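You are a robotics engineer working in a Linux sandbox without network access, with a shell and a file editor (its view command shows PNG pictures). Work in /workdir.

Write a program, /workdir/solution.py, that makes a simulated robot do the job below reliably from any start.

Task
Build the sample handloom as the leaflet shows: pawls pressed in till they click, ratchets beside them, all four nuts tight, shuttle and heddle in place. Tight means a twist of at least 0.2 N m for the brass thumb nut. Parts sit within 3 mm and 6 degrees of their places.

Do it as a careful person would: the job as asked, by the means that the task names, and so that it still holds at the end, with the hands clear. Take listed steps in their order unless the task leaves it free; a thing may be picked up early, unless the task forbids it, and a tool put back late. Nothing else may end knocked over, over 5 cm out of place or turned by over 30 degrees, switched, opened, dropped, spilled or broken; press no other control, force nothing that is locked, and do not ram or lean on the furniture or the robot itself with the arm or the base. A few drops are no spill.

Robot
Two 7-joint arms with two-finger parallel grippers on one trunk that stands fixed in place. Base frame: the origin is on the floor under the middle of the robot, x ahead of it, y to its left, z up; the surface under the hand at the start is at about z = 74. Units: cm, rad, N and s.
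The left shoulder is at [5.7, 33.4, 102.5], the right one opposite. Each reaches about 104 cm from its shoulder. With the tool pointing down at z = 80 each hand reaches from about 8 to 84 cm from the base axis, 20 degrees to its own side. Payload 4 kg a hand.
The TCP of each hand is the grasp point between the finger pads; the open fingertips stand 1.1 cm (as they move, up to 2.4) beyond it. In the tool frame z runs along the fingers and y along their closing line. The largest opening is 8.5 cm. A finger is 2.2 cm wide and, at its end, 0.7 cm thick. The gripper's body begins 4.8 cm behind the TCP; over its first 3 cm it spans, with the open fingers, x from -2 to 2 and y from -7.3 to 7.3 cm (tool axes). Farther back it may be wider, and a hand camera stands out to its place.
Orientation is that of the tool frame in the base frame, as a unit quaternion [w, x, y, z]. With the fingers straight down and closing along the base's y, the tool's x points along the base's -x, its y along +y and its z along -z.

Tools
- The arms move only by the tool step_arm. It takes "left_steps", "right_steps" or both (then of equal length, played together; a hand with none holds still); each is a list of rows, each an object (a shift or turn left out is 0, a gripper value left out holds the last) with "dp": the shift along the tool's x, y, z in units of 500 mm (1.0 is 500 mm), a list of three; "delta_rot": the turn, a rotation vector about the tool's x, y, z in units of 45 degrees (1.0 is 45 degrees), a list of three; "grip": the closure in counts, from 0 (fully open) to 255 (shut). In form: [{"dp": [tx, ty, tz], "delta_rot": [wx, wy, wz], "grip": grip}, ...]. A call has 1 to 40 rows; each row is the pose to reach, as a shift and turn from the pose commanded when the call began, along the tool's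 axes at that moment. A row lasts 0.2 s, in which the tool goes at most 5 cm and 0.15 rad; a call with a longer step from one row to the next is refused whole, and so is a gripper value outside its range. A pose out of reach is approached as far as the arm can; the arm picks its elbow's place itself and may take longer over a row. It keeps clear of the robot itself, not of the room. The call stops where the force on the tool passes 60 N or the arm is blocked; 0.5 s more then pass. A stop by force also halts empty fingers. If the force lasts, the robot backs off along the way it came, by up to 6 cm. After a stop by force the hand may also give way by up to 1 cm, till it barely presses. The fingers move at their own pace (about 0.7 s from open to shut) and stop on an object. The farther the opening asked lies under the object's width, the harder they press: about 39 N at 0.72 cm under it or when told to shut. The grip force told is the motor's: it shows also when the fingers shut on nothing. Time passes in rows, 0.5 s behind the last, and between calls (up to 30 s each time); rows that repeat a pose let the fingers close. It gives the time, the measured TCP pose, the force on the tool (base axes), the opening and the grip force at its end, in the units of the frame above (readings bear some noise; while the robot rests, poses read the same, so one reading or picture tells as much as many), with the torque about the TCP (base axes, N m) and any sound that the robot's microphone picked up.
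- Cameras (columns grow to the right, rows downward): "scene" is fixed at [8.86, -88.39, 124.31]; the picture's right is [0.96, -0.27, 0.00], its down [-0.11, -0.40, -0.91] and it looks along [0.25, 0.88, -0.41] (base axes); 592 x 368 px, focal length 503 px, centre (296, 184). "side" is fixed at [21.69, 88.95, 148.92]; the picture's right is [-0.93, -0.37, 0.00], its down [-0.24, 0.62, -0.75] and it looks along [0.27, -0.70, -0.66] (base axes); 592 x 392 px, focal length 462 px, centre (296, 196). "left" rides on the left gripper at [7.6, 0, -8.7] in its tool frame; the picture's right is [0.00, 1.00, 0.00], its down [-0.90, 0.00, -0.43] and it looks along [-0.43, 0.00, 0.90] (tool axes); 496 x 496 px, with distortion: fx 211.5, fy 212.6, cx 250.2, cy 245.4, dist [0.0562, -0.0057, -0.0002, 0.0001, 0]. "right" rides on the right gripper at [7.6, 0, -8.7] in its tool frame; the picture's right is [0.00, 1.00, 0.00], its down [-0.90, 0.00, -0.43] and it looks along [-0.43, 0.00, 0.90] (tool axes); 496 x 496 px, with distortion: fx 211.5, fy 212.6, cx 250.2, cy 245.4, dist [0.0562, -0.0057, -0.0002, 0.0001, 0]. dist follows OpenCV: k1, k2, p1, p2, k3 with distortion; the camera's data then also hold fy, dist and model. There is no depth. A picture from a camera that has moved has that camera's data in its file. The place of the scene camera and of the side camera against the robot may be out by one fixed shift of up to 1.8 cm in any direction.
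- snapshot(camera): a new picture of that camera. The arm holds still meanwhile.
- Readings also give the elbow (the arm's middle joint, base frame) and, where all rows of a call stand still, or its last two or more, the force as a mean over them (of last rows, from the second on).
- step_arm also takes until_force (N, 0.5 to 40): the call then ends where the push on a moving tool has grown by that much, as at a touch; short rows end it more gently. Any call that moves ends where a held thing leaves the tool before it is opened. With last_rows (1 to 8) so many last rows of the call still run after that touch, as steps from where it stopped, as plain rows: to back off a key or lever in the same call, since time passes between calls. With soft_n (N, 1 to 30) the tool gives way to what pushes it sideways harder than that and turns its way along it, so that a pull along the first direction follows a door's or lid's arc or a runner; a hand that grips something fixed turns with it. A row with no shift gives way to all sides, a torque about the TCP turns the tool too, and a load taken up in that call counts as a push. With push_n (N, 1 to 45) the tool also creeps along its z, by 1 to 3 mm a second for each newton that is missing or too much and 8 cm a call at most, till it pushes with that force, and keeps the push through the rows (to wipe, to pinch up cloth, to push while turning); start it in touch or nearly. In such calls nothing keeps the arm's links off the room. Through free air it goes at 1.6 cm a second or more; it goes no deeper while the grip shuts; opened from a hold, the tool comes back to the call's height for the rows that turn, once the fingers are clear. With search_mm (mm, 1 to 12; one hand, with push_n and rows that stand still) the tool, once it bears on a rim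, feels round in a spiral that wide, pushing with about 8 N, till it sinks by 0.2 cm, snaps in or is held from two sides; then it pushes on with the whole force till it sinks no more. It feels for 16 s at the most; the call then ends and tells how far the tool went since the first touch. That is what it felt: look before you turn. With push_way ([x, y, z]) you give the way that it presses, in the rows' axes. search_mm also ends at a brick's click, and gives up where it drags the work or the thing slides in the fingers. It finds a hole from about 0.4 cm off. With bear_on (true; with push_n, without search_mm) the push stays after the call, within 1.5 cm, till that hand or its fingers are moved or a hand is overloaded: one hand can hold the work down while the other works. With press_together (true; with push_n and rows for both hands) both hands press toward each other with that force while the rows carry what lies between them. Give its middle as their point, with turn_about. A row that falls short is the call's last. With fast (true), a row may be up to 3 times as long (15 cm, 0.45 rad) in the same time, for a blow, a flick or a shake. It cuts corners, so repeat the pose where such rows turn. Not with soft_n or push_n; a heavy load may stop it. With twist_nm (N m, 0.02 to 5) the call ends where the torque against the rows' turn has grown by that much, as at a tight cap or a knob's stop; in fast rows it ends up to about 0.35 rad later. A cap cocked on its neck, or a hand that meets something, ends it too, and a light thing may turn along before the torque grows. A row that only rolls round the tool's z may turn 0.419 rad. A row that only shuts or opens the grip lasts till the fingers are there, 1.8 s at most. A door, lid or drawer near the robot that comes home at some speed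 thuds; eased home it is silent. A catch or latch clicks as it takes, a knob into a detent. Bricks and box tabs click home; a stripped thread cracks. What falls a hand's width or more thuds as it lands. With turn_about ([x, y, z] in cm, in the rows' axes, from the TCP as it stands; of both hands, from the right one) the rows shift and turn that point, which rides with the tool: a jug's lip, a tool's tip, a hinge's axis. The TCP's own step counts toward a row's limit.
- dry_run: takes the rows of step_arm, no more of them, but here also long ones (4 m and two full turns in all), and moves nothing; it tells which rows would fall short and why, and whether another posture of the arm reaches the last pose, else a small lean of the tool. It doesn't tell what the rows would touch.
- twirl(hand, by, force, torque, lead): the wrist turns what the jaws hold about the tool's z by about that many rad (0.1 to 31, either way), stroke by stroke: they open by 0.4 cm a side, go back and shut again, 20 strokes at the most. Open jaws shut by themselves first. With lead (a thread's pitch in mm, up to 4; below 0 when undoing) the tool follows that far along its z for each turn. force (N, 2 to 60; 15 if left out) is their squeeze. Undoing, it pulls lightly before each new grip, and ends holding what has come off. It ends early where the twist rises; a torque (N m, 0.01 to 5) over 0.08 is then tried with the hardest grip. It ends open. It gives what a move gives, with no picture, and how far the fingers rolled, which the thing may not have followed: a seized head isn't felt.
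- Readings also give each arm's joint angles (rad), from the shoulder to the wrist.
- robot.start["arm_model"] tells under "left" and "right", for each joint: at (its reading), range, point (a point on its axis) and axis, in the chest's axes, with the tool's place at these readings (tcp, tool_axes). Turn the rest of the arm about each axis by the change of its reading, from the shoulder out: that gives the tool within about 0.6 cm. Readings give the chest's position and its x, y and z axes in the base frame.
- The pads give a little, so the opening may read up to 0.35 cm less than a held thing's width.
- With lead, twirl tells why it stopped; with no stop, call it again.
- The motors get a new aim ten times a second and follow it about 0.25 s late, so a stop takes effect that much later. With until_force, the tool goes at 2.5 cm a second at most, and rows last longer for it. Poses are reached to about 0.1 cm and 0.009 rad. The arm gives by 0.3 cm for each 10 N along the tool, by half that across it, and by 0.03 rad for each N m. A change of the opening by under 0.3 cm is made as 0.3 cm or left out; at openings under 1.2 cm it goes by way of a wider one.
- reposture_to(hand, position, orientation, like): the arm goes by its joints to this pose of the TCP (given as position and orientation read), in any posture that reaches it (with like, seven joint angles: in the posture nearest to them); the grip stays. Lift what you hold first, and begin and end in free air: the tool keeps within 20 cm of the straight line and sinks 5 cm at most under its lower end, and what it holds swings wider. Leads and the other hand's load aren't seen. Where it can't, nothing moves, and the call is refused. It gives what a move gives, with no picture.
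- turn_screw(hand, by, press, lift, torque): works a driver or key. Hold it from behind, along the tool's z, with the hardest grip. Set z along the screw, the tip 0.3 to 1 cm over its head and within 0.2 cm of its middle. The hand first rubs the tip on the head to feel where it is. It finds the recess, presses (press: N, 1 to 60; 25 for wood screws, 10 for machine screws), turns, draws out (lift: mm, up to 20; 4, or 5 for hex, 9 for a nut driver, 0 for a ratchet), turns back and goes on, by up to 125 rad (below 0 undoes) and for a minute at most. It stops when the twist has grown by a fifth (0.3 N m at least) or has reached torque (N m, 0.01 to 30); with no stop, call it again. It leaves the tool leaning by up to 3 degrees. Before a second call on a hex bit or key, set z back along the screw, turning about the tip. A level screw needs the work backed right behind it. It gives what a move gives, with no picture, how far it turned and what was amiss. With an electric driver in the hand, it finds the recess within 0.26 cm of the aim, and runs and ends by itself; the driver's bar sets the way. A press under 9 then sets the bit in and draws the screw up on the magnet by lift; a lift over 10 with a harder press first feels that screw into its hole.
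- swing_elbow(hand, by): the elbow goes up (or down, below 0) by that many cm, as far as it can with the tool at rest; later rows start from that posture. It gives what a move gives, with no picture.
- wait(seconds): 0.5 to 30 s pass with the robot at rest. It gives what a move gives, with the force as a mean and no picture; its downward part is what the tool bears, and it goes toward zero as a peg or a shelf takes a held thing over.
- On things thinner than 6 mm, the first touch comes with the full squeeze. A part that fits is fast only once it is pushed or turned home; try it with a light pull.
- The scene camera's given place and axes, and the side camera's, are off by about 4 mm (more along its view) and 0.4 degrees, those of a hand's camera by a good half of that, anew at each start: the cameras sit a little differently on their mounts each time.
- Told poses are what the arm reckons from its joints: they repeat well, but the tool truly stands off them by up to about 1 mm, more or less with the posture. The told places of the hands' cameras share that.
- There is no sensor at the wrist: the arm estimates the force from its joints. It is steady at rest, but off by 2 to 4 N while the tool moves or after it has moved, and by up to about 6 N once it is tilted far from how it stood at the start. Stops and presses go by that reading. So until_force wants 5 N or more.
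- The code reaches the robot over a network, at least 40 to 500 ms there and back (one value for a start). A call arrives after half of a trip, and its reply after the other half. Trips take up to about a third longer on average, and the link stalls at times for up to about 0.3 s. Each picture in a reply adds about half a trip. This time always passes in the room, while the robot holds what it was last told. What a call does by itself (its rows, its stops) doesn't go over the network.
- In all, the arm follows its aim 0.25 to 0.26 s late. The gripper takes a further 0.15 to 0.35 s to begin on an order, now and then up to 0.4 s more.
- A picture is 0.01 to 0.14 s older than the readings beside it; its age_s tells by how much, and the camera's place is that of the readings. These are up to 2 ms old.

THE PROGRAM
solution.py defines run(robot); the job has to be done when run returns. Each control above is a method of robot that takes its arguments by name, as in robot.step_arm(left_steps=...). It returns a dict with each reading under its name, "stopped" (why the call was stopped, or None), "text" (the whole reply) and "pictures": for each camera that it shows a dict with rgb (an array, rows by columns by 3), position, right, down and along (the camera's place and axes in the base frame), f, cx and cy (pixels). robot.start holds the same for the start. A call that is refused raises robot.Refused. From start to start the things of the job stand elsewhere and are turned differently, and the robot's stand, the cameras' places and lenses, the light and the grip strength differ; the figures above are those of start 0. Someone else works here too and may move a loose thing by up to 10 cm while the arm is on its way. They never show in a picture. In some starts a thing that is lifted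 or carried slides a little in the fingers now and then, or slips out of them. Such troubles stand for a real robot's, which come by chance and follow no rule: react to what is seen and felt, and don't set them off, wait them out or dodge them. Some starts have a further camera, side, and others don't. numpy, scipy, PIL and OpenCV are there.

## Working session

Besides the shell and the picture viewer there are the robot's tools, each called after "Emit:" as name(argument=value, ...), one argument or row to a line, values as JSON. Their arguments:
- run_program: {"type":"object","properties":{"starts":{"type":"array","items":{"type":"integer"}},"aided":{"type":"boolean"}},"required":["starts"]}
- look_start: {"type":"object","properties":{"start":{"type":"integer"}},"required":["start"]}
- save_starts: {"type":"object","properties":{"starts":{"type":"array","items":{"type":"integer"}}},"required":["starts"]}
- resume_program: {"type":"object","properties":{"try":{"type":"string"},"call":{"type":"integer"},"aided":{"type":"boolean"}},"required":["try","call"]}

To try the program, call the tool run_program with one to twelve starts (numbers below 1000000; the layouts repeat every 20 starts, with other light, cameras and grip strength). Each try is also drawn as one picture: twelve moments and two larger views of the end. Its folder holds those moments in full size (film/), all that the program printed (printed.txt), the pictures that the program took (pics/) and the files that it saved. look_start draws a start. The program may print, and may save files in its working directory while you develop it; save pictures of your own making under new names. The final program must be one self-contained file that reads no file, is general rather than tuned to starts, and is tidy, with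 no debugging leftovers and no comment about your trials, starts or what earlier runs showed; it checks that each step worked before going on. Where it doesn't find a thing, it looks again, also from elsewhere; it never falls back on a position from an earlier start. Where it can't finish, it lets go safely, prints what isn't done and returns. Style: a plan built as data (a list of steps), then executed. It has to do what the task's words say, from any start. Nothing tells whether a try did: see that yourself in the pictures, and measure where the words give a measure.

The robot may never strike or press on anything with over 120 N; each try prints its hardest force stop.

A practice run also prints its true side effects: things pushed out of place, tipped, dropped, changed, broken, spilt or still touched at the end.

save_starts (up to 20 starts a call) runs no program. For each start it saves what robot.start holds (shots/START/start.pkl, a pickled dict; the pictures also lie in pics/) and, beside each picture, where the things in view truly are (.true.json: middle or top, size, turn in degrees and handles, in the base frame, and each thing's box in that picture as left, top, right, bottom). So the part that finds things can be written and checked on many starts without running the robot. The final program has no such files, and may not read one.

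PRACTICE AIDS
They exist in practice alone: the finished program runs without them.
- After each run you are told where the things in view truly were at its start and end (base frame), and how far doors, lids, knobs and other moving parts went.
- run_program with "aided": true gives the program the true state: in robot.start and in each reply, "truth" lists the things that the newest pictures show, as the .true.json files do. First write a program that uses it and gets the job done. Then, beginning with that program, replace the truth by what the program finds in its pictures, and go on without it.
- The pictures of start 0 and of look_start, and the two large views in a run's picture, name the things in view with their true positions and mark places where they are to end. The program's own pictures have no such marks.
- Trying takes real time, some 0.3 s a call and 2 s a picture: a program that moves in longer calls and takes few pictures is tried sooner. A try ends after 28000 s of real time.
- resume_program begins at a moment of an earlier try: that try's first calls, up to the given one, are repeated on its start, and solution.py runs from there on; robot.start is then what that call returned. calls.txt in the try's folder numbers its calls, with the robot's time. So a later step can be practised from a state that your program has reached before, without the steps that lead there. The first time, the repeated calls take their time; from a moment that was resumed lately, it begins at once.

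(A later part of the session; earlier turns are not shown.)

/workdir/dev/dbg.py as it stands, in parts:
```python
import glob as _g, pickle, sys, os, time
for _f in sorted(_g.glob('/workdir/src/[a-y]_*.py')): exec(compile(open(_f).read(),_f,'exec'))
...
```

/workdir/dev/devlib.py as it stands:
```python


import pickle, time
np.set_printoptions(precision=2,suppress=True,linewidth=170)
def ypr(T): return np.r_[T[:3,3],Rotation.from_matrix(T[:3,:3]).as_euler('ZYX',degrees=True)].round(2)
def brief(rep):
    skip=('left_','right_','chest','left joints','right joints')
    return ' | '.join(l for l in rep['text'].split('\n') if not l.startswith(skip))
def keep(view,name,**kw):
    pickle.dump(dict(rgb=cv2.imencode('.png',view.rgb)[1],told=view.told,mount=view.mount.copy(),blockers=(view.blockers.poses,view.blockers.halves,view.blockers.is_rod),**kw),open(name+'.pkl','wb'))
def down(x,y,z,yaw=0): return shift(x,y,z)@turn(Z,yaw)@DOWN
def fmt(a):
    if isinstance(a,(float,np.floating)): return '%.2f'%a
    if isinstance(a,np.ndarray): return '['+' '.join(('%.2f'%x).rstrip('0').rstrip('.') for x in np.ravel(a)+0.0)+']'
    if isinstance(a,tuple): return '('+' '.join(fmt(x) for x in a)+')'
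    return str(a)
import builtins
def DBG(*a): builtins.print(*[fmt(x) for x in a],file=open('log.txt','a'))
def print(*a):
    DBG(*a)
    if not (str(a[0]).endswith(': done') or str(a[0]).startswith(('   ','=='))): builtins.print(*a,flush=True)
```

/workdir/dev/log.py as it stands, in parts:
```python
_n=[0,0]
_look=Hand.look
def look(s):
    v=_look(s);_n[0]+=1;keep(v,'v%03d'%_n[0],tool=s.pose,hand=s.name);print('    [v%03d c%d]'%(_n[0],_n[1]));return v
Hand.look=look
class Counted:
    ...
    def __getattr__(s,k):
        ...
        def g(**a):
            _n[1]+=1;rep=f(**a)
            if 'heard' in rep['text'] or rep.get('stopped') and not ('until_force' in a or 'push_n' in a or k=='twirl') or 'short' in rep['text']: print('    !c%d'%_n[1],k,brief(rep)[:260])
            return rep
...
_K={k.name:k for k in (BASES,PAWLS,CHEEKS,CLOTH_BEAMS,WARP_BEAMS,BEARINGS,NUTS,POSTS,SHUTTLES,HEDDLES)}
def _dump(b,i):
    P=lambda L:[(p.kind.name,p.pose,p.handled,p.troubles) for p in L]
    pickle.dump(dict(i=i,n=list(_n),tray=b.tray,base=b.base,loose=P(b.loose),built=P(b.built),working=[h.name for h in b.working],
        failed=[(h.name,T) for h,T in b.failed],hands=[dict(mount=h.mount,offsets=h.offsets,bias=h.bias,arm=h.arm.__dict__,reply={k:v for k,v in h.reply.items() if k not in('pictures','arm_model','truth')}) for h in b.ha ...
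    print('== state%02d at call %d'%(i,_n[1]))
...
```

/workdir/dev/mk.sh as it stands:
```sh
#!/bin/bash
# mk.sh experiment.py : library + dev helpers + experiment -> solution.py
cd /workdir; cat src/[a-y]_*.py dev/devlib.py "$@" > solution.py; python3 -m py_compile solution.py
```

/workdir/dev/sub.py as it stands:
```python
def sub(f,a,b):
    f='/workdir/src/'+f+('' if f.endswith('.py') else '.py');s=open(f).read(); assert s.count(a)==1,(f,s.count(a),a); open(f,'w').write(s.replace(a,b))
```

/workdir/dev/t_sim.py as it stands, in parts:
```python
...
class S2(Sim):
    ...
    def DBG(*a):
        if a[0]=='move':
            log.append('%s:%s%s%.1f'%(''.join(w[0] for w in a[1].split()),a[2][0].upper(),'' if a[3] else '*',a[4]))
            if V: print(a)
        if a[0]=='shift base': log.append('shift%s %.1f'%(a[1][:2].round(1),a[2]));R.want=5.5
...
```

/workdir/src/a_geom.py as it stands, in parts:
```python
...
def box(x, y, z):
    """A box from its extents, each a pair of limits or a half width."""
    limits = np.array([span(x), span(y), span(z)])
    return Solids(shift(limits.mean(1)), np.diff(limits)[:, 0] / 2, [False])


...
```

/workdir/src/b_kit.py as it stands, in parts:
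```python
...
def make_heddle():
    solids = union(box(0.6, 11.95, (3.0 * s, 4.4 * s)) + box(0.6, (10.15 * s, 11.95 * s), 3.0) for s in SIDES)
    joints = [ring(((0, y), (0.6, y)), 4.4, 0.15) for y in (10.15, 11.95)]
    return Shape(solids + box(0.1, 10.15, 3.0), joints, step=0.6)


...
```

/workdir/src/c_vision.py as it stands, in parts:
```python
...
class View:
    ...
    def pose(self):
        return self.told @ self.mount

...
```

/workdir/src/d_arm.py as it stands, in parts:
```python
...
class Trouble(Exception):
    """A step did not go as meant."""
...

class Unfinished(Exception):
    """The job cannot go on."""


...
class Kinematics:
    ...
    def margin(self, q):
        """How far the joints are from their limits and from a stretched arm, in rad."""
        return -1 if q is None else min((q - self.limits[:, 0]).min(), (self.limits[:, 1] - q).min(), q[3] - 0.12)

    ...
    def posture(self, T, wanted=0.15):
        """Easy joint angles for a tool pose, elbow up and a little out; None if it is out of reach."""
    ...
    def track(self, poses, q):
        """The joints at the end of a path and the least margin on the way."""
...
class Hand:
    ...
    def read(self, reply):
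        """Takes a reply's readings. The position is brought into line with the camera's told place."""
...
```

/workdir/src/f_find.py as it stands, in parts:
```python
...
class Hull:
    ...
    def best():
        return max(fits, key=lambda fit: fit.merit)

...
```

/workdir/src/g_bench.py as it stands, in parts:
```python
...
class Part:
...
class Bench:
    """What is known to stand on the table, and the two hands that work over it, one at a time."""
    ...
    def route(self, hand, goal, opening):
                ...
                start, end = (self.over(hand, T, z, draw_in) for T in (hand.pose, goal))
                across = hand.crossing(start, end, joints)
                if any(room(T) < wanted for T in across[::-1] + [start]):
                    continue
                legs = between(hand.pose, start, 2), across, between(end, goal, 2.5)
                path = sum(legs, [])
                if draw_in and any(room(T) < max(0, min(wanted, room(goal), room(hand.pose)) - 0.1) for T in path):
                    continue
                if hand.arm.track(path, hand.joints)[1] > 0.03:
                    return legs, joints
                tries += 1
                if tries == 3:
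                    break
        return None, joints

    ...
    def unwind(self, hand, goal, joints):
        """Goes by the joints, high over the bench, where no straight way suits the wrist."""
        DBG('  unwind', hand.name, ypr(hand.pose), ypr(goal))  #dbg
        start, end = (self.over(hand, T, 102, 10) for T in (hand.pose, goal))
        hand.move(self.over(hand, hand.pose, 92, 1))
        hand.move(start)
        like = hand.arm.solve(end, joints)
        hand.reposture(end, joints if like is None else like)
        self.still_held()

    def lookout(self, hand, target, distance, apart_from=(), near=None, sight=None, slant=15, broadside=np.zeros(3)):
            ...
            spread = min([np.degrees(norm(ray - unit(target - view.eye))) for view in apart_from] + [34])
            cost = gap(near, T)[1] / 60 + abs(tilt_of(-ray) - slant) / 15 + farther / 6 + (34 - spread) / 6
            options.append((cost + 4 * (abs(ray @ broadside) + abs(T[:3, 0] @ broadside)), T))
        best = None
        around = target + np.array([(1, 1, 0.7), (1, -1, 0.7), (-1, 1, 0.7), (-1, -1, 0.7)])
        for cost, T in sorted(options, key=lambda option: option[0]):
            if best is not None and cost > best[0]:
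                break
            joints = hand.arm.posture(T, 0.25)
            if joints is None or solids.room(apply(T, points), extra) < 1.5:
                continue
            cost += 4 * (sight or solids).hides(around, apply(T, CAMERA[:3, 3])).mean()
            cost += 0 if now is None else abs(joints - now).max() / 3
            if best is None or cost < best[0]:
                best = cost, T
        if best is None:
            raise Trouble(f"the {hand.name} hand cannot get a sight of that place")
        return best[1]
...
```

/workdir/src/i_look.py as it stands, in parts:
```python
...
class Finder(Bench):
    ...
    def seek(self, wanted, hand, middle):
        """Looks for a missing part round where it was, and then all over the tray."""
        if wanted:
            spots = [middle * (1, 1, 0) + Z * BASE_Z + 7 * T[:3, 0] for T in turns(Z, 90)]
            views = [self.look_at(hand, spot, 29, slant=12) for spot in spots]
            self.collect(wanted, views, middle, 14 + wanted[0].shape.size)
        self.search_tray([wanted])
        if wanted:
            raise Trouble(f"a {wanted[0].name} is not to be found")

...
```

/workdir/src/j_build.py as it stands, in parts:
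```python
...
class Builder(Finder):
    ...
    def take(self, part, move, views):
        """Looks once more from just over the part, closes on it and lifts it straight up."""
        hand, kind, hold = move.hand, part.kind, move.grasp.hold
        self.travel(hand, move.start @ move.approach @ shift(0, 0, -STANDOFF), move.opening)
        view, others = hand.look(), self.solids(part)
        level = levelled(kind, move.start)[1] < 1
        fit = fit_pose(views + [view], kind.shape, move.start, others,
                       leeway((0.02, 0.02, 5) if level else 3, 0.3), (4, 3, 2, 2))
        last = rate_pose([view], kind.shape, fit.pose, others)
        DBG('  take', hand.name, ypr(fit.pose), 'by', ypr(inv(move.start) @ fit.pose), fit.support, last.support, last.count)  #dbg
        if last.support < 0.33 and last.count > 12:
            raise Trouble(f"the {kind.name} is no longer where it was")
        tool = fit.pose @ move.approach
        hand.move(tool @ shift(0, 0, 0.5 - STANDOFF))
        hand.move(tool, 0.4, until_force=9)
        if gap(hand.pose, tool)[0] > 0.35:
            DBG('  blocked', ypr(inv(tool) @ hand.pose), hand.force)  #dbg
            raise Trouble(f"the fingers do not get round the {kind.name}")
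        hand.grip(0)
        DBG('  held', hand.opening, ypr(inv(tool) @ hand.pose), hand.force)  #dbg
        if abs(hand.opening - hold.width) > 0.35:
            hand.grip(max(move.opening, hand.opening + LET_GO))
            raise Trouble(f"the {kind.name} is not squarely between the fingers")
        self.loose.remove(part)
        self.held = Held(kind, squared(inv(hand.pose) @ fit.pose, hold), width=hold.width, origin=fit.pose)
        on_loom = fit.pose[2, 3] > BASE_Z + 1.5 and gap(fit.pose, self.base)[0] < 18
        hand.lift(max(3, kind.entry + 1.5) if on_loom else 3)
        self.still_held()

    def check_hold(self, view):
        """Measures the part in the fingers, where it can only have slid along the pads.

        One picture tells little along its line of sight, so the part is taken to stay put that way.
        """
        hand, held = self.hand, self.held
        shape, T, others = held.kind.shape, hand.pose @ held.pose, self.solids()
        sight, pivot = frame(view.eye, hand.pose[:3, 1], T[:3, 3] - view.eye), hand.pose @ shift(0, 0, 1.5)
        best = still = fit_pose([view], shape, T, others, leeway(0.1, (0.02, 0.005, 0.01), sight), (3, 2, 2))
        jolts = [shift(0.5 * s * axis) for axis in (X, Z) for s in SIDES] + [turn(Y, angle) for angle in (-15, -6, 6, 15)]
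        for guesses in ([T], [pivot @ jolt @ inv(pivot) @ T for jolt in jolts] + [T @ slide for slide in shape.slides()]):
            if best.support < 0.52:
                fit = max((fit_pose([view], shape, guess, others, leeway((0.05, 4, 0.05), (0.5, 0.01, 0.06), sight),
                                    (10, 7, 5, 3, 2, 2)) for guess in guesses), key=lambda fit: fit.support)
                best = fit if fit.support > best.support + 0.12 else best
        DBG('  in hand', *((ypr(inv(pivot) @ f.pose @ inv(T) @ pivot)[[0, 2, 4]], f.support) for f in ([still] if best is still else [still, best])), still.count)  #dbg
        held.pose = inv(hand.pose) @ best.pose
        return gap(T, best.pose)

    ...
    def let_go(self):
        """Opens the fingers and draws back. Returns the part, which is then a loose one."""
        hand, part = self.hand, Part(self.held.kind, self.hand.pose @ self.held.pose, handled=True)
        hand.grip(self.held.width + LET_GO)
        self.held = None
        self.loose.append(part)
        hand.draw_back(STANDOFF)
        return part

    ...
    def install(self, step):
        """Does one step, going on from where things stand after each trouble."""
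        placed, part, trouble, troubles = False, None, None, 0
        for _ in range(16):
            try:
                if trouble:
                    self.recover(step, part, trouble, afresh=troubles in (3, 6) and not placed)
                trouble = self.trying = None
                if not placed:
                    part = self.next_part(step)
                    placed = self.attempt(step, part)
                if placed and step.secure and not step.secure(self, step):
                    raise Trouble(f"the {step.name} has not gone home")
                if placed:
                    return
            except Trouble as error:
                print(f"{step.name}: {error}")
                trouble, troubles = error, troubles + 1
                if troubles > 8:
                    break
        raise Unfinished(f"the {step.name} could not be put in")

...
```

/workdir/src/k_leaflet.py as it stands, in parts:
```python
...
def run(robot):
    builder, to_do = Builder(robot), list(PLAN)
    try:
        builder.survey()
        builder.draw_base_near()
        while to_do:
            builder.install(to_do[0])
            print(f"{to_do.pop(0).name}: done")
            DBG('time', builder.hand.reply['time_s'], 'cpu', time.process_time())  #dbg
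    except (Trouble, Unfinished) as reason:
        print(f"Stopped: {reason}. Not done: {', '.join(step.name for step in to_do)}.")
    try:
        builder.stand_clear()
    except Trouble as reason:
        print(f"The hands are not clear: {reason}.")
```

```bash
cd /workdir; cat > /tmp/e.py <<'E'
exec(open('/workdir/dev/sub.py').read())
sub('b_kit','box(0.1, 10.15, 3.0)','box(0.03, 10.15, 3.0)')
sub('d_arm','''class Unfinished(''','''class Lost(Trouble):
    """A part is nowhere to be seen."""


class Unfinished(''')
sub('i_look','raise Trouble(f"a {wanted[0].name} is not to be found")','raise Lost(f"a {wanted[0].name} is not to be found")')
sub('j_build','trouble, troubles = error, troubles + 1','trouble, troubles = error, troubles + (3 if isinstance(error, Lost) else 1)')
sub('j_build','''        on_loom = fit.pose[2, 3] >''','''        DBG('  ref'); hand.look()  #dbg
        on_loom = fit.pose[2, 3] >''')
sub('j_build','''        hand, part = self.hand, Part(self.held.kind, self.hand.pose @ self.held.pose, handled=True)
''','''        DBG('  bottom'); self.hand.look()  #dbg
        hand, part = self.hand, Part(self.held.kind, self.hand.pose @ self.held.pose, handled=True)
''')
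sub('k_leaflet',"'cpu', time.process_time())","'cpu', time.process_time(), 'MB', resource.getrusage(0).ru_maxrss // 1024)")
sub('j_build','fit.support > best.support + 0.12','fit.support > best.support + 0.17')
E
python3 /tmp/e.py; sed -i 's/^import pickle, time/import pickle, time, resource/' dev/devlib.py
python3 - <<'E'
s=open('/workdir/dev/log.py').read()
s=s.replace("keep(v,'v%03d'%_n[0],tool=s.pose,hand=s.name)","b=_G.get('b');keep(v,'v%03d'%_n[0],tool=s.pose,hand=s.name,opening=s.opening,truth=_G.get('truth'),base=b and b.base,held=b and b.held and (b.held.kind.name,b.held.pose))")
s=s.replace("_n=[0,0]\n","_n=[0,0];_G={}\n").replace("rep=f(**a)\n","rep=f(**a);_G['truth']=rep.get('truth')\n").replace("def _dump(b,i):\n","def _dump(b,i):\n    _G['b']=b\n")
open('/workdir/dev/log.py','w').write(s)
E
dev/mk.sh dev/log.py; head -14 dev/log.py; cat dev/t_sim.py | head -40
```

```text
_n=[0,0];_G={}
_look=Hand.look
def look(s):
    v=_look(s);_n[0]+=1;b=_G.get('b');keep(v,'v%03d'%_n[0],tool=s.pose,hand=s.name,opening=s.opening,truth=_G.get('truth'),base=b and b.base,held=b and b.held and (b.held.kind.name,b.held.pose));print('    [v%03d c%d]'%(_n[0],_n[1]));return v
Hand.look=look
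class Counted:
    def __init__(s,r): s.r=r;s.start=r.start;s.Refused=r.Refused
    def __getattr__(s,k):
        f=getattr(s.r,k)
        def g(**a):
            _n[1]+=1;rep=f(**a);_G['truth']=rep.get('truth')
            if 'heard' in rep['text'] or rep.get('stopped') and not ('until_force' in a or 'push_n' in a or k=='twirl') or 'short' in rep['text']: print('    !c%d'%_n[1],k,brief(rep)[:260])
            return rep
        return g
exec(open('/workdir/dev/dbg.py').read());exec(open('/workdir/dev/gt.py').read());exec(open('/workdir/dev/fake.py').read())
def brief(r): return ''
KN={'bearing':BEARINGS,'post':POSTS,'cheek':CHEEKS,'nut':NUTS,'pawl':PAWLS,'heddle':HEDDLES,'shuttle':SHUTTLES,'cloth':CLOTH_BEAMS,'warp':WARP_BEAMS,'green':CLOTH_BEAMS,'cream':WARP_BEAMS}
def fit_pose(views,shape,guess,*a,**k): return Fit(guess,0.8,100)
def rate_pose(views,shape,T,*a): return Fit(T,0.8,100)
def settle(kind,views,g,*a): return Fit(g[0],0.8,100)
def fit_mount(v,s,T,*a): return T
class S2(Sim):
    def gripped(s,n,w):
        s.h[n]['w']=w if w>0 or not s.want else s.want
    want=0
    def step_arm(s,**k):
        r=Sim.step_arm(s,**k)
        if 'push_n' in k: r['text']='heard: snap'
        return r
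    def twirl(s,hand,**k):
        s.t+=160;r=s.reply();r['text']='rose to the torque';r['fingers rolled']=38;return r
def _lower(s,goal,*a): s.hand.move(s.tool_for(goal),0.3);return True
Builder.lower=_lower
V='-v' in sys.argv
for k in [int(a) for a in sys.argv[1:] if a!='-v'] or range(20):
    t0=time.process_time();R=S2(k);G=gt(k)
    C=np.mean([T[:3,3] for n,_,T,_ in G if n=='pawl'],0)+(17,9.8,0);B=shift(C[0],C[1],BASE_Z)
    P=[]
    for n,sh,T,tl in G:
        if any(m==n and norm(T[:3,3]-U[:3,3])<0.5 for m,U in P): continue
        if n=='post' and tl>60: T=T@turn(X,90)
        P.append((n,T))
    nuts=[T for n,T in P if n=='nut'];rng=np.random.default_rng(k)
    while sum(n=='nut' for n,_ in P)<4:
        T=shift(C[0]+rng.uniform(-18,10),C[1]+rng.uniform(-43,-38),75.6)
        if all(norm(T[:3,3]-U[:3,3])>3.5 for n,U in P): P.append(('nut',T))
    def hunt(wanted,views,region,solids):
        if wanted[0] is BASES: return [(BASES,Fit(B,0.8,100))]
        return [(KN[n],Fit(T,0.8,100)) for n,T in P if KN[n] in wanted]
    log=[]
    def DBG(*a):
        if a[0]=='move':
            log.append('%s:%s%s%.1f'%(''.join(w[0] for w in a[1].split()),a[2][0].upper(),'' if a[3] else '*',a[4]))
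            if V: print(a)
```

```bash
cd /workdir; sed -i 's/^import glob as _g, pickle, sys, os, time/import glob as _g, pickle, sys, os, time, resource/' dev/dbg.py; (OMP_NUM_THREADS=1 timeout 500 python3 dev/t_sim.py 2 5 11 14 2>&1 | tail -30 > /tmp/s1) & OMP_NUM_THREADS=1 timeout 500 python3 dev/t_sim.py 16 17 19 3 2>&1 | tail -30; wait; cat /tmp/s1
```

```text
16 [64.5 -7.7] t1620 cpu25 {'rep': 1, 'pic': 194, 'short': 0} shift[-2.7  1.5] 69.5 bp:R0.1 fp:R0.1 lc:L0.1 rc:L3.8 wb:R1.1 cb:R0.6 blbb:L0.7 flbb:L0.4 brbb:L5.0 frbb:L3.3 bln:R*3.3 bln:L0.4 fln:R0.0 brn:R0.1 frn:R0.4 lhb:L1.5 rhb:L4.5 s:R0.6 h:L1.2 []
17 [59.5  2.3] t1596 cpu29 {'rep': 0, 'pic': 196, 'short': 0} bp:R0.1 fp:R0.1 lc:L0.2 rc:L1.9 wb:L1.3 cb:R0.6 blbb:L0.4 flbb:L0.3 brbb:L*5.3 brbb:L2.5 frbb:L4.1 bln:R*2.9 bln:L0.0 fln:R0.0 brn:R0.1 frn:R0.4 lhb:L0.1 rhb:L0.7 s:R0.6 h:L0.6 []
19 [44.5 -2.7] t1600 cpu16 {'rep': 5, 'pic': 193, 'short': 14} bp:L0.5 fp:R0.5 lc:R0.2 rc:R1.9 wb:R0.6 cb:R0.6 blbb:L0.8 flbb:L1.4 brbb:L3.0 frbb:L3.3 bln:R0.0 fln:R0.4 brn:R1.2 frn:R1.5 lhb:L0.2 rhb:L*19.0 rhb:R10.4 s:R0.6 h:L0.6 ['back right bearing block: the left arm finds no way']
3 [49.5  2.3] t1480 cpu10 {'rep': 1, 'pic': 184, 'short': 0} bp:L0.1 fp:L0.1 lc:L0.2 rc:L1.9 wb:L0.6 cb:L0.8 blbb:L0.7 flbb:L0.4 brbb:L2.9 frbb:L3.7 bln:R0.4 fln:R0.1 brn:R0.5 frn:R1.0 lhb:L0.5 rhb:L0.2 s:R0.6 h:L0.6 []
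2 [64.5  7.3] t1616 cpu14 {'rep': 1, 'pic': 194, 'short': 0} shift[-2.7 -1.5] 69.5 bp:R0.1 fp:R0.1 lc:L0.2 rc:L1.9 wb:L1.5 cb:R0.6 blbb:L0.3 flbb:L0.4 brbb:L2.5 frbb:L2.4 bln:R*3.7 bln:L0.1 fln:R0.8 brn:R0.4 frn:R0.0 lhb:L0.9 rhb:L3.3 s:R0.6 h:L0.6 []
5 [64.5  2.3] t1669 cpu21 {'rep': 0, 'pic': 202, 'short': 0} bp:R0.2 fp:R0.1 lc:L0.1 rc:L3.6 wb:L2.3 cb:R0.6 blbb:L0.5 flbb:L0.5 brbb:L3.4 frbb:L3.1 bln:R*3.2 bln:L0.3 fln:R0.6 brn:R0.8 frn:R0.4 lhb:L1.8 rhb:L*21.6 rhb:L*17.4 rhb:R0.1 s:R0.6 h:L0.6 []
11 [44.5 -2.7] t1522 cpu21 {'rep': 2, 'pic': 184, 'short': 0} bp:L0.5 fp:R0.5 lc:R0.1 rc:R1.9 wb:R0.6 cb:R0.6 blbb:L0.6 flbb:L0.9 brbb:L3.0 frbb:L5.4 bln:R0.0 fln:R0.1 brn:R0.2 frn:R0.7 lhb:L0.1 rhb:L0.2 s:R0.6 h:L0.6 []
14 [49.5  2.3] t1485 cpu18 {'rep': 1, 'pic': 184, 'short': 0} bp:L0.1 fp:L0.1 lc:L0.2 rc:L3.2 wb:L0.6 cb:L0.8 blbb:L1.4 flbb:L0.7 brbb:L2.4 frbb:L4.9 bln:R0.4 fln:R0.0 brn:R0.0 frn:R0.0 lhb:L0.2 rhb:L0.2 s:R0.6 h:L0.6 []
```

```bash
cd /workdir; sed -n 40,70p dev/t_sim.py; cat dev/fake.py; OMP_NUM_THREADS=1 timeout 500 python3 dev/t_sim.py 19 -v 2>&1 | cut -c1-260 | sed -n 7,30p
```

```text
            if V: print(a)
        if a[0]=='shift base': log.append('shift%s %.1f'%(a[1][:2].round(1),a[2]));R.want=5.5
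    _take=Builder.__dict__.get('_take',Builder.take);Builder._take=_take
    def take(s,part,move,views): R.want=move.grasp.hold.width;return _take(s,part,move,views)
    Builder.take=take
    import io,contextlib;o=io.StringIO()
    with contextlib.redirect_stdout(sys.stdout if V else o): run(R)
    print(k,C[:2].round(1),'t%.0f cpu%.0f'%(R.t,time.process_time()-t0),R.n,' '.join(log),[l for l in o.getvalue().split('\n') if l and not l.endswith('done')][:4],flush=True)
import json,glob
class Sim:
    "kinematic stand-in"
    class Refused(Exception): pass
    def __init__(s,k):
        s.start=d=pickle.load(open(f'/workdir/shots/{k}/start.pkl','rb'));s.t=0;s.h={};s.n=dict(rep=0,pic=0,short=0)
        tr={}
        for f in glob.glob(f'/workdir/shots/{k}/pics/*.true.json'):
            for t in json.load(open(f))['things']: tr[(t['name'],tuple(t['centre']))]=t
        d['truth']=list(tr.values())
        for n in ('left','right'):
            H=Hand(s,n);s.h[n]=dict(arm=H.arm,q=H.joints,T=H.arm.forward(H.joints)[0],w=8.5)
        s.start={**d,**s.reply()}
    def reply(s,stopped=None,**k):
        r=dict(stopped=stopped,text='',time_s=round(s.t,1),**k)
        for n,h in s.h.items():
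            x,y,z,w=Rotation.from_matrix(h['T'][:3,:3]).as_quat()
            r.update({n+'_position':list(h['T'][:3,3]),n+'_orientation':[w,x,y,z],n+'_joint angles':list(h['q']),n+'_grip_width':h['w'],n+'_wrist_force':[0,0,0]})
        return r
    def moved(s,n,k): return None
    def gripped(s,n,w): s.h[n]['w']=w
    def step_arm(s,left_steps=None,right_steps=None,**k):
        n='left' if left_steps else 'right';h=s.h[n];T0=P=h['T'];rows=left_steps or right_steps;assert len(rows)<=40;s.t+=0.8
        for r in rows:
            T=T0@shift(np.array(r['dp'])*50)@spin(np.array(r['delta_rot'])*np.pi/4);d,a=gap(P,T);assert d<=5 and a<=8.6,(d,a);P=T
            if 'grip' in r: s.gripped(n,8.5*(1-r['grip']/255))
            q=h['arm'].solve(T,h['q']);s.t+=0.2
            if q is None or (q<h['arm'].limits[:,0]).any() or (q>h['arm'].limits[:,1]).any(): s.n['short']+=1;continue
            h['q'],h['T']=q,T
            st=s.moved(n,k)
            if st: return s.reply(st)
        return s.reply()
    def reposture_to(s,hand,position,orientation,like):
        h=s.h[hand];w,x,y,z=orientation;T=shift(position)@spin(Rotation.from_quat([x,y,z,w]).as_rotvec());q=h['arm'].solve(T,like);s.t+=10;s.n['rep']+=1
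        if q is None: raise s.Refused()
        h['q'],h['T']=q,T;s.moved(hand,{});return s.reply()
    def snapshot(s,camera):
        T=s.h[camera]['T']@CAMERA;s.t+=0.5;s.n['pic']+=1
        return dict(pictures={camera:dict(f=211.5,fy=212.6,cx=250.2,cy=245.4,dist=(0.0562,-0.0057),rgb=np.zeros((496,496,3),np.uint8),position=T[:3,3],down=T[:3,1],along=T[:3,2])})
('move', 'right cheek', 'right', True, np.float64(1.8876199175117696), array([ 44.5 ,  19.9 ,  79.81, 180.  ,  -0.  , 170.  ]), array([ 44.5 , -14.2 ,  81.43, 180.  ,   0.  , 180.  ]), (0, 0, 1.5), 3.4)
right cheek: done
('move', 'warp beam', 'right', True, np.float64(0.5586466644790034), array([ 41.75, -23.9 ,  78.67, 180.  ,   0.  , 180.  ]), array([ 54.5 ,  -4.7 ,  82.59,  90.  ,   0.  , 180.  ]), (0, -2, 0), 4.449999999999999)
warp beam: done
('move', 'cloth beam', 'right', True, np.float64(0.5586466644790031), array([ 41.75, -31.6 ,  78.67, 180.  ,   0.  , 180.  ]), array([ 34.5 ,  -4.7 ,  82.59,  90.  ,   0.  , 180.  ]), (0, -2, 0), 4.449999999999999)
cloth beam: done
('move', 'back left bearing block', 'left', True, np.float64(0.8121005492538429), array([  39.73,   32.9 ,   77.58,  -91.  ,    0.  , -180.  ]), array([ 52.  ,   8.8 ,  84.18,   0.  ,   0.  , 180.  ]), (-1.5, 0, 0), 3.4)
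back left bearing block: done
('move', 'front left bearing block', 'left', True, np.float64(1.3939820212350584), array([ 25.71,  12.33,  77.58,  31.  ,  -0.  , 180.  ]), array([ 37.  ,   8.8 ,  84.18, 180.  ,   0.  , 180.  ]), (-1.5, 0, 0), 3.4)
front left bearing block: done
back right bearing block: the left arm finds no way
('move', 'back right bearing block', 'left', True, np.float64(2.9784311426652184), array([  33.16,   32.76,   77.85, -150.  ,  -15.  , -180.  ]), array([ 50.77, -14.2 ,  84.45,   0.  , -15.  , 180.  ]), (-2.1, 0, 0), 3.4)
back right bearing block: done
('move', 'front right bearing block', 'left', True, np.float64(3.319185113508444), array([ 37.05,  41.37,  77.53, -13.  ,   0.  , 180.  ]), array([ 37.6 , -14.2 ,  84.53, 180.  ,   0.  , 180.  ]), (-2.1, 0, 0), 3.4)
front right bearing block: done
('move', 'back left nut', 'right', True, np.float64(0.04986762847903317), array([ 43.3 , -48.3 ,  77.71,  60.  ,   0.  , 180.  ]), array([ 51.7 ,   8.8 ,  85.71,  60.  ,   0.  , 180.  ]), (0, 0, 0), 3.96)
back left nut: done
('move', 'front left nut', 'right', True, np.float64(0.3662550693931608), array([ 34.17, -45.4 ,  77.71,  90.  ,   0.  , 180.  ]), array([ 37.3 ,   8.8 ,  85.71,  90.  ,   0.  , 180.  ]), (0, 0, 0), 3.96)
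front left nut: done
('move', 'back right nut', 'right', True, np.float64(1.1691887808783186), array([ 32.  , -49.4 ,  77.61,   0.  ,   0.  , 180.  ]), array([ 51.7 , -14.2 ,  86.31,   0.  ,   0.  , 180.  ]), (0, 0, 0), 3.96)
back right nut: done
('move', 'front right nut', 'right', True, np.float64(1.5001986487132695), array([ 38.27, -41.07,  77.71,  90.  ,   0.  , 180.  ]), array([ 37.3 , -14.2 ,  85.71,  90.  ,   0.  , 180.  ]), (0, 0, 0), 3.96)
front right nut: done
('move', 'left heddle block', 'left', True, np.float64(0.179134950317555), array([ 63.9 ,  35.  ,  79.52, -66.  ,   0.  , 180.  ]), array([ 44.5 ,   8.8 ,  85.62, -90.  ,  -0.  , 180.  ]), (0, 0, 1.1), 5.0)
```

```bash
cd /workdir; sed "s/^    def DBG(\*a):/    def DBG(*a):\n        if a[0].strip() in ('unwind','examined','tr'): print(*a)/" dev/t_sim.py > /tmp/ts.py; python3 - <<'E'
s=open('/tmp/ts.py').read()
s=s.replace("Builder.lower=_lower","""Builder.lower=_lower
_route=Bench.route
def route(s,hand,goal,opening):
    legs,j=_route(s,hand,goal,opening);DBG('tr',hand.name,ypr(hand.pose),hand.joints.round(1),'->',ypr(goal),j.round(1),legs and [len(l) for l in legs]);return legs,j
Bench.route=route""")
open('/tmp/ts.py','w').write(s)
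E
OMP_NUM_THREADS=1 timeout 500 python3 /tmp/ts.py 19 -v 2>&1 | cut -c1-240 | awk '/front left bearing block: done/,/back right bearing block: done/' | head -20
```

```text
front left bearing block: done
tr left [  36.06    4.34   91.32 -150.     18.    156.  ] [ 0.9  0.7 -0.2  1.5  0.4  1.5  1.4] -> [ 40.28  40.9   85.29 180.     0.   180.  ] [-0.7  0.5 -0.6  2.1  0.4  0.7  3. ] None
  unwind left [  36.06    4.34   91.32 -150.     18.    156.  ] [ 40.28  40.9   85.29 180.     0.   180.  ]
tr left [ 50.06  43.01 102.   180.     0.   180.  ] [-0.7  0.5 -0.7  1.5  0.3  1.3  3.1] -> [ 40.28  40.9   85.29 180.     0.   180.  ] [-0.7  0.5 -0.6  2.1  0.4  0.7  3. ] None
  unwind left [ 50.06  43.01 102.   180.     0.   180.  ] [ 40.28  40.9   85.29 180.     0.   180.  ]
tr left [ 50.06  43.01 102.   180.     0.   180.  ] [-0.7  0.5 -0.7  1.5  0.3  1.3  3.1] -> [ 40.28  40.9   85.29 180.     0.   180.  ] [-0.7  0.5 -0.6  2.1  0.4  0.7  3. ] None
  unwind left [ 50.06  43.01 102.   180.     0.   180.  ] [ 40.28  40.9   85.29 180.     0.   180.  ]
back right bearing block: the left arm finds no way
tr left [ 50.06  43.01 102.   180.     0.   180.  ] [-0.7  0.5 -0.7  1.5  0.3  1.3  3.1] -> [  14.   69.  103.  -90.    0. -180.] [-1.8  0.2 -0.6  1.7  0.1  1.3  2.8] None
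  unwind left [ 50.06  43.01 102.   180.     0.   180.  ] [  14.   69.  103.  -90.    0. -180.]
tr left [ 16.18  78.76 103.   -90.    -0.   180.  ] [-1.7  0.5 -0.6  1.4  0.3  1.4  2.7] -> [  14.   69.  103.  -90.    0. -180.] [-1.8  0.2 -0.6  1.7  0.1  1.3  2.8] [1, 3, 1]
tr right [ 14. -69. 103.  90.  -0. 180.] [-1.1  0.2  0.3  1.7 -0.   1.2  3. ] -> [ 44.5   -0.37  97.01  90.     0.   180.  ] [ 0.4  0.6 -0.6  1.4  0.3  1.3  0.6] [1, 30, 1]
tr right [ 44.5   -0.37  97.01  90.     0.   180.  ] [ 0.6  0.5 -0.2  1.4  0.1  1.2  0.8] -> [ 44.5  -12.61  94.62  90.   -35.   180.  ] [-0.4  0.5 -0.6  1.9 -0.5  0.8  1.8] [1, 5, 1]
tr right [ 44.5  -12.61  94.62  90.   -35.   180.  ] [-0.3  0.4 -0.5  1.9 -0.6  0.8  1.8] -> [  52.88   -6.3    95.03   90.    -18.   -156.  ] [ 0.1  0.9 -0.6  1.   0.   1.6  1.1] [1, 5, 1]
tr right [  52.88   -6.3    95.03   90.    -18.   -156.  ] [ 0.2  0.9 -0.3  1.  -0.2  1.6  1.3] -> [ 14. -69. 103.  90.   0. 180.] [-1.8  0.2 -0.6  1.7  0.1  1.3  2.8] [1, 30, 1]
tr left [  14.   69.  103.  -90.    0. -180.] [-1.9  0.2 -0.6  1.7  0.1  1.3  2.8] -> [  32.19   36.99   83.98 -150.    -18.   -156.  ] [-1.3  0.8 -1.1  2.2  0.4  0.8  2.6] [1, 15, 2]
tr left [  32.19   36.99   83.98 -150.    -18.   -156.  ] [-1.3  0.7 -0.9  2.2  0.2  0.7  2.8] -> [  36.39   32.79   83.98 -120.    -18.    156.  ] [-0.4  0.8 -0.6  1.8  0.3  1.2  1.8] [1, 9, 1]
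examined bearing block [  30.8   31.4   75.5 -150.     0.     0. ] 0.8 2
('move', 'back right bearing block', 'left', True, np.float64(2.9784311426652184), array([  33.16,   32.76,   77.85, -150.  ,  -15.  , -180.  ]), array([ 50.77, -14.2 ,  84.45,   0.  , -15.  , 180.  ]), (-2.1, 0, 0), 3.4)
tr left [  36.39   32.79   83.98 -120.    -18.    156.  ] [-0.4  0.7 -0.5  1.8  0.2  1.2  1.9] -> [  34.06   33.28   81.71 -150.    -15.   -180.  ] [-0.6  0.6 -0.6  2.1  0.3  0.8  2.4] [1, 6, 1]
```

```bash
cd /workdir; cat > /tmp/e.py <<'E'
exec(open('/workdir/dev/sub.py').read())
sub('g_bench','''            joints = hand.arm.posture(T, 0.25)
            if joints is None or solids''','''            joints = hand.arm.posture(T, 0.05)
            if hand.arm.margin(joints) < 0.25 or solids''')
sub('g_bench','hand.arm.track(path, hand.joints)[1] > 0.03:','hand.arm.track(path, hand.joints)[1] > min(0.03, hand.arm.margin(hand.joints) - 0.01):')
sub('g_bench','joints if like is None else like','like if hand.arm.margin(like) > 0.1 else joints')
E
python3 /tmp/e.py; (OMP_NUM_THREADS=1 timeout 560 python3 dev/t_sim.py 0 1 4 6 7 8 2>&1 | tail -30 > /tmp/s1) & OMP_NUM_THREADS=1 timeout 560 python3 dev/t_sim.py 19 9 10 12 13 15 18 2>&1 | tail -30; wait; cat /tmp/s1; dev/mk.sh dev/log.py
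```

```text
19 [44.5 -2.7] t1548 cpu18 {'rep': 2, 'pic': 190, 'short': 0} bp:L0.1 fp:R0.5 lc:R0.1 rc:R1.9 wb:R0.6 cb:R0.6 blbb:L0.8 flbb:L1.4 brbb:L2.7 frbb:L2.4 bln:R0.0 fln:R0.4 brn:R1.2 frn:R1.5 lhb:L0.2 rhb:L*19.0 rhb:R10.4 s:R0.6 h:L0.6 []
9 [49.5  7.3] t1557 cpu37 {'rep': 4, 'pic': 190, 'short': 9} bp:L0.1 fp:L0.1 lc:L0.2 rc:L1.9 wb:L0.6 cb:L0.6 blbb:L0.3 flbb:L0.7 brbb:L5.5 frbb:L5.2 bln:R*2.9 bln:L0.0 fln:R0.1 brn:R0.2 frn:R0.5 lhb:L0.1 rhb:L0.4 s:R0.6 h:L0.6 []
10 [64.5  2.3] t1590 cpu22 {'rep': 0, 'pic': 190, 'short': 0} bp:R0.2 fp:R0.1 lc:L0.2 rc:L3.6 wb:L2.3 cb:R0.6 blbb:L0.6 flbb:L0.7 brbb:L3.5 frbb:L3.1 bln:R*3.2 bln:L0.3 fln:R0.6 brn:R0.8 frn:R0.4 lhb:L0.8 rhb:L2.2 s:R0.6 h:L0.6 []
12 [59.5  2.3] t1658 cpu21 {'rep': 1, 'pic': 202, 'short': 0} bp:R0.1 fp:R0.1 lc:L0.2 rc:L1.9 wb:L1.3 cb:R0.6 blbb:L0.4 flbb:L0.8 brbb:R2.3 frbb:L3.1 bln:R*2.9 bln:L0.0 fln:R0.0 brn:R0.1 frn:R2.2 lhb:L0.1 rhb:L*23.9 rhb:L*21.4 rhb:L0.4 s:R0.6 h:L0.6 []
13 [49.5  7.3] t1524 cpu25 {'rep': 0, 'pic': 190, 'short': 0} bp:L0.1 fp:L0.1 lc:L0.2 rc:L1.9 wb:L0.6 cb:L0.6 blbb:L0.3 flbb:L1.0 brbb:L2.8 frbb:L5.0 bln:R*3.0 bln:L0.0 fln:R0.1 brn:R0.5 frn:R1.2 lhb:L0.7 rhb:L0.6 s:R0.6 h:L0.6 []
15 [64.5 12.3] t1691 cpu29 {'rep': 2, 'pic': 206, 'short': 0} shift[-2.7  2.5] 70.6 bp:L0.7 fp:L0.1 lc:L0.2 rc:L1.9 wb:L0.9 cb:R0.6 blbb:L0.5 flbb:L0.7 brbb:L2.5 frbb:L5.2 bln:R*2.9 bln:L0.0 fln:R*3.0 fln:L0.0 brn:R*3.5 brn:L0.7 frn:R0.0 lhb:L1.8 rhb:L3.9 s:R1.4 h:L0.6 []
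18 [59.5 -2.7] t1627 cpu30 {'rep': 2, 'pic': 196, 'short': 0} bp:R0.1 fp:R0.1 lc:L0.1 rc:R3.0 wb:R0.9 cb:R0.6 blbb:L0.4 flbb:L0.7 brbb:L5.8 frbb:L3.9 bln:R*2.9 bln:L0.0 fln:R0.0 brn:R0.1 frn:R0.1 lhb:L0.1 rhb:L*21.4 rhb:R11.6 s:R0.6 h:L0.6 []
0 [44.5  7.3] t1548 cpu27 {'rep': 0, 'pic': 190, 'short': 0} bp:R0.1 fp:R0.1 lc:R0.4 rc:L1.9 wb:L0.6 cb:L0.6 blbb:L2.0 flbb:L2.7 brbb:L3.1 frbb:L8.0 bln:R0.4 fln:R0.1 brn:R0.6 frn:R2.8 lhb:L2.2 rhb:L*16.9 rhb:R8.7 s:R0.6 h:L0.6 []
1 [44.5 -2.7] t1541 cpu38 {'rep': 2, 'pic': 190, 'short': 0} bp:L0.1 fp:R0.5 lc:R0.2 rc:R1.9 wb:R0.6 cb:R0.6 blbb:L1.2 flbb:L1.0 brbb:L6.0 frbb:L4.9 bln:R0.0 fln:R0.7 brn:R0.8 frn:R*5.3 frn:R0.1 lhb:L0.5 rhb:L0.3 s:R0.6 h:L0.6 []
4 [44.5 -2.7] t1527 cpu32 {'rep': 1, 'pic': 190, 'short': 0} bp:L0.1 fp:R0.5 lc:R0.2 rc:R1.9 wb:R0.6 cb:R0.6 blbb:L2.5 flbb:L3.0 brbb:L5.8 frbb:L*0.6 frbb:L5.9 bln:R0.0 fln:R0.0 brn:R0.1 frn:R0.6 lhb:L0.7 rhb:L0.6 s:R0.6 h:L0.6 []
6 [49.5  2.3] t1514 cpu24 {'rep': 0, 'pic': 190, 'short': 0} bp:L0.1 fp:L0.1 lc:L0.2 rc:L1.9 wb:L0.6 cb:L0.8 blbb:L0.6 flbb:L1.6 brbb:L3.2 frbb:L*8.0 frbb:L2.6 bln:R0.5 fln:R0.0 brn:R0.0 frn:R0.1 lhb:L0.9 rhb:L2.2 s:R0.6 h:L0.6 []
7 [44.5  2.3] t1507 cpu25 {'rep': 2, 'pic': 184, 'short': 5} bp:L0.1 fp:L0.1 lc:L0.2 rc:L1.9 wb:L0.6 cb:R0.6 blbb:L1.3 flbb:L2.6 brbb:L3.1 frbb:L5.9 bln:R0.0 fln:R0.5 brn:R1.2 frn:R2.8 lhb:L0.1 rhb:L0.9 s:R0.6 h:L0.6 []
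8 [64.5 -2.7] t1629 cpu22 {'rep': 0, 'pic': 189, 'short': 0} bp:R0.1 fp:R0.1 lc:L0.1 rc:L3.7 wb:R1.3 cb:R0.6 blbb:L1.0 flbb:L1.1 brbb:R3.4 frbb:L3.2 bln:R*3.7 bln:L0.8 fln:R0.0 brn:R0.3 frn:R0.1 lhb:L0.1 rhb:L3.6 s:R0.6 h:L1.9 []
```

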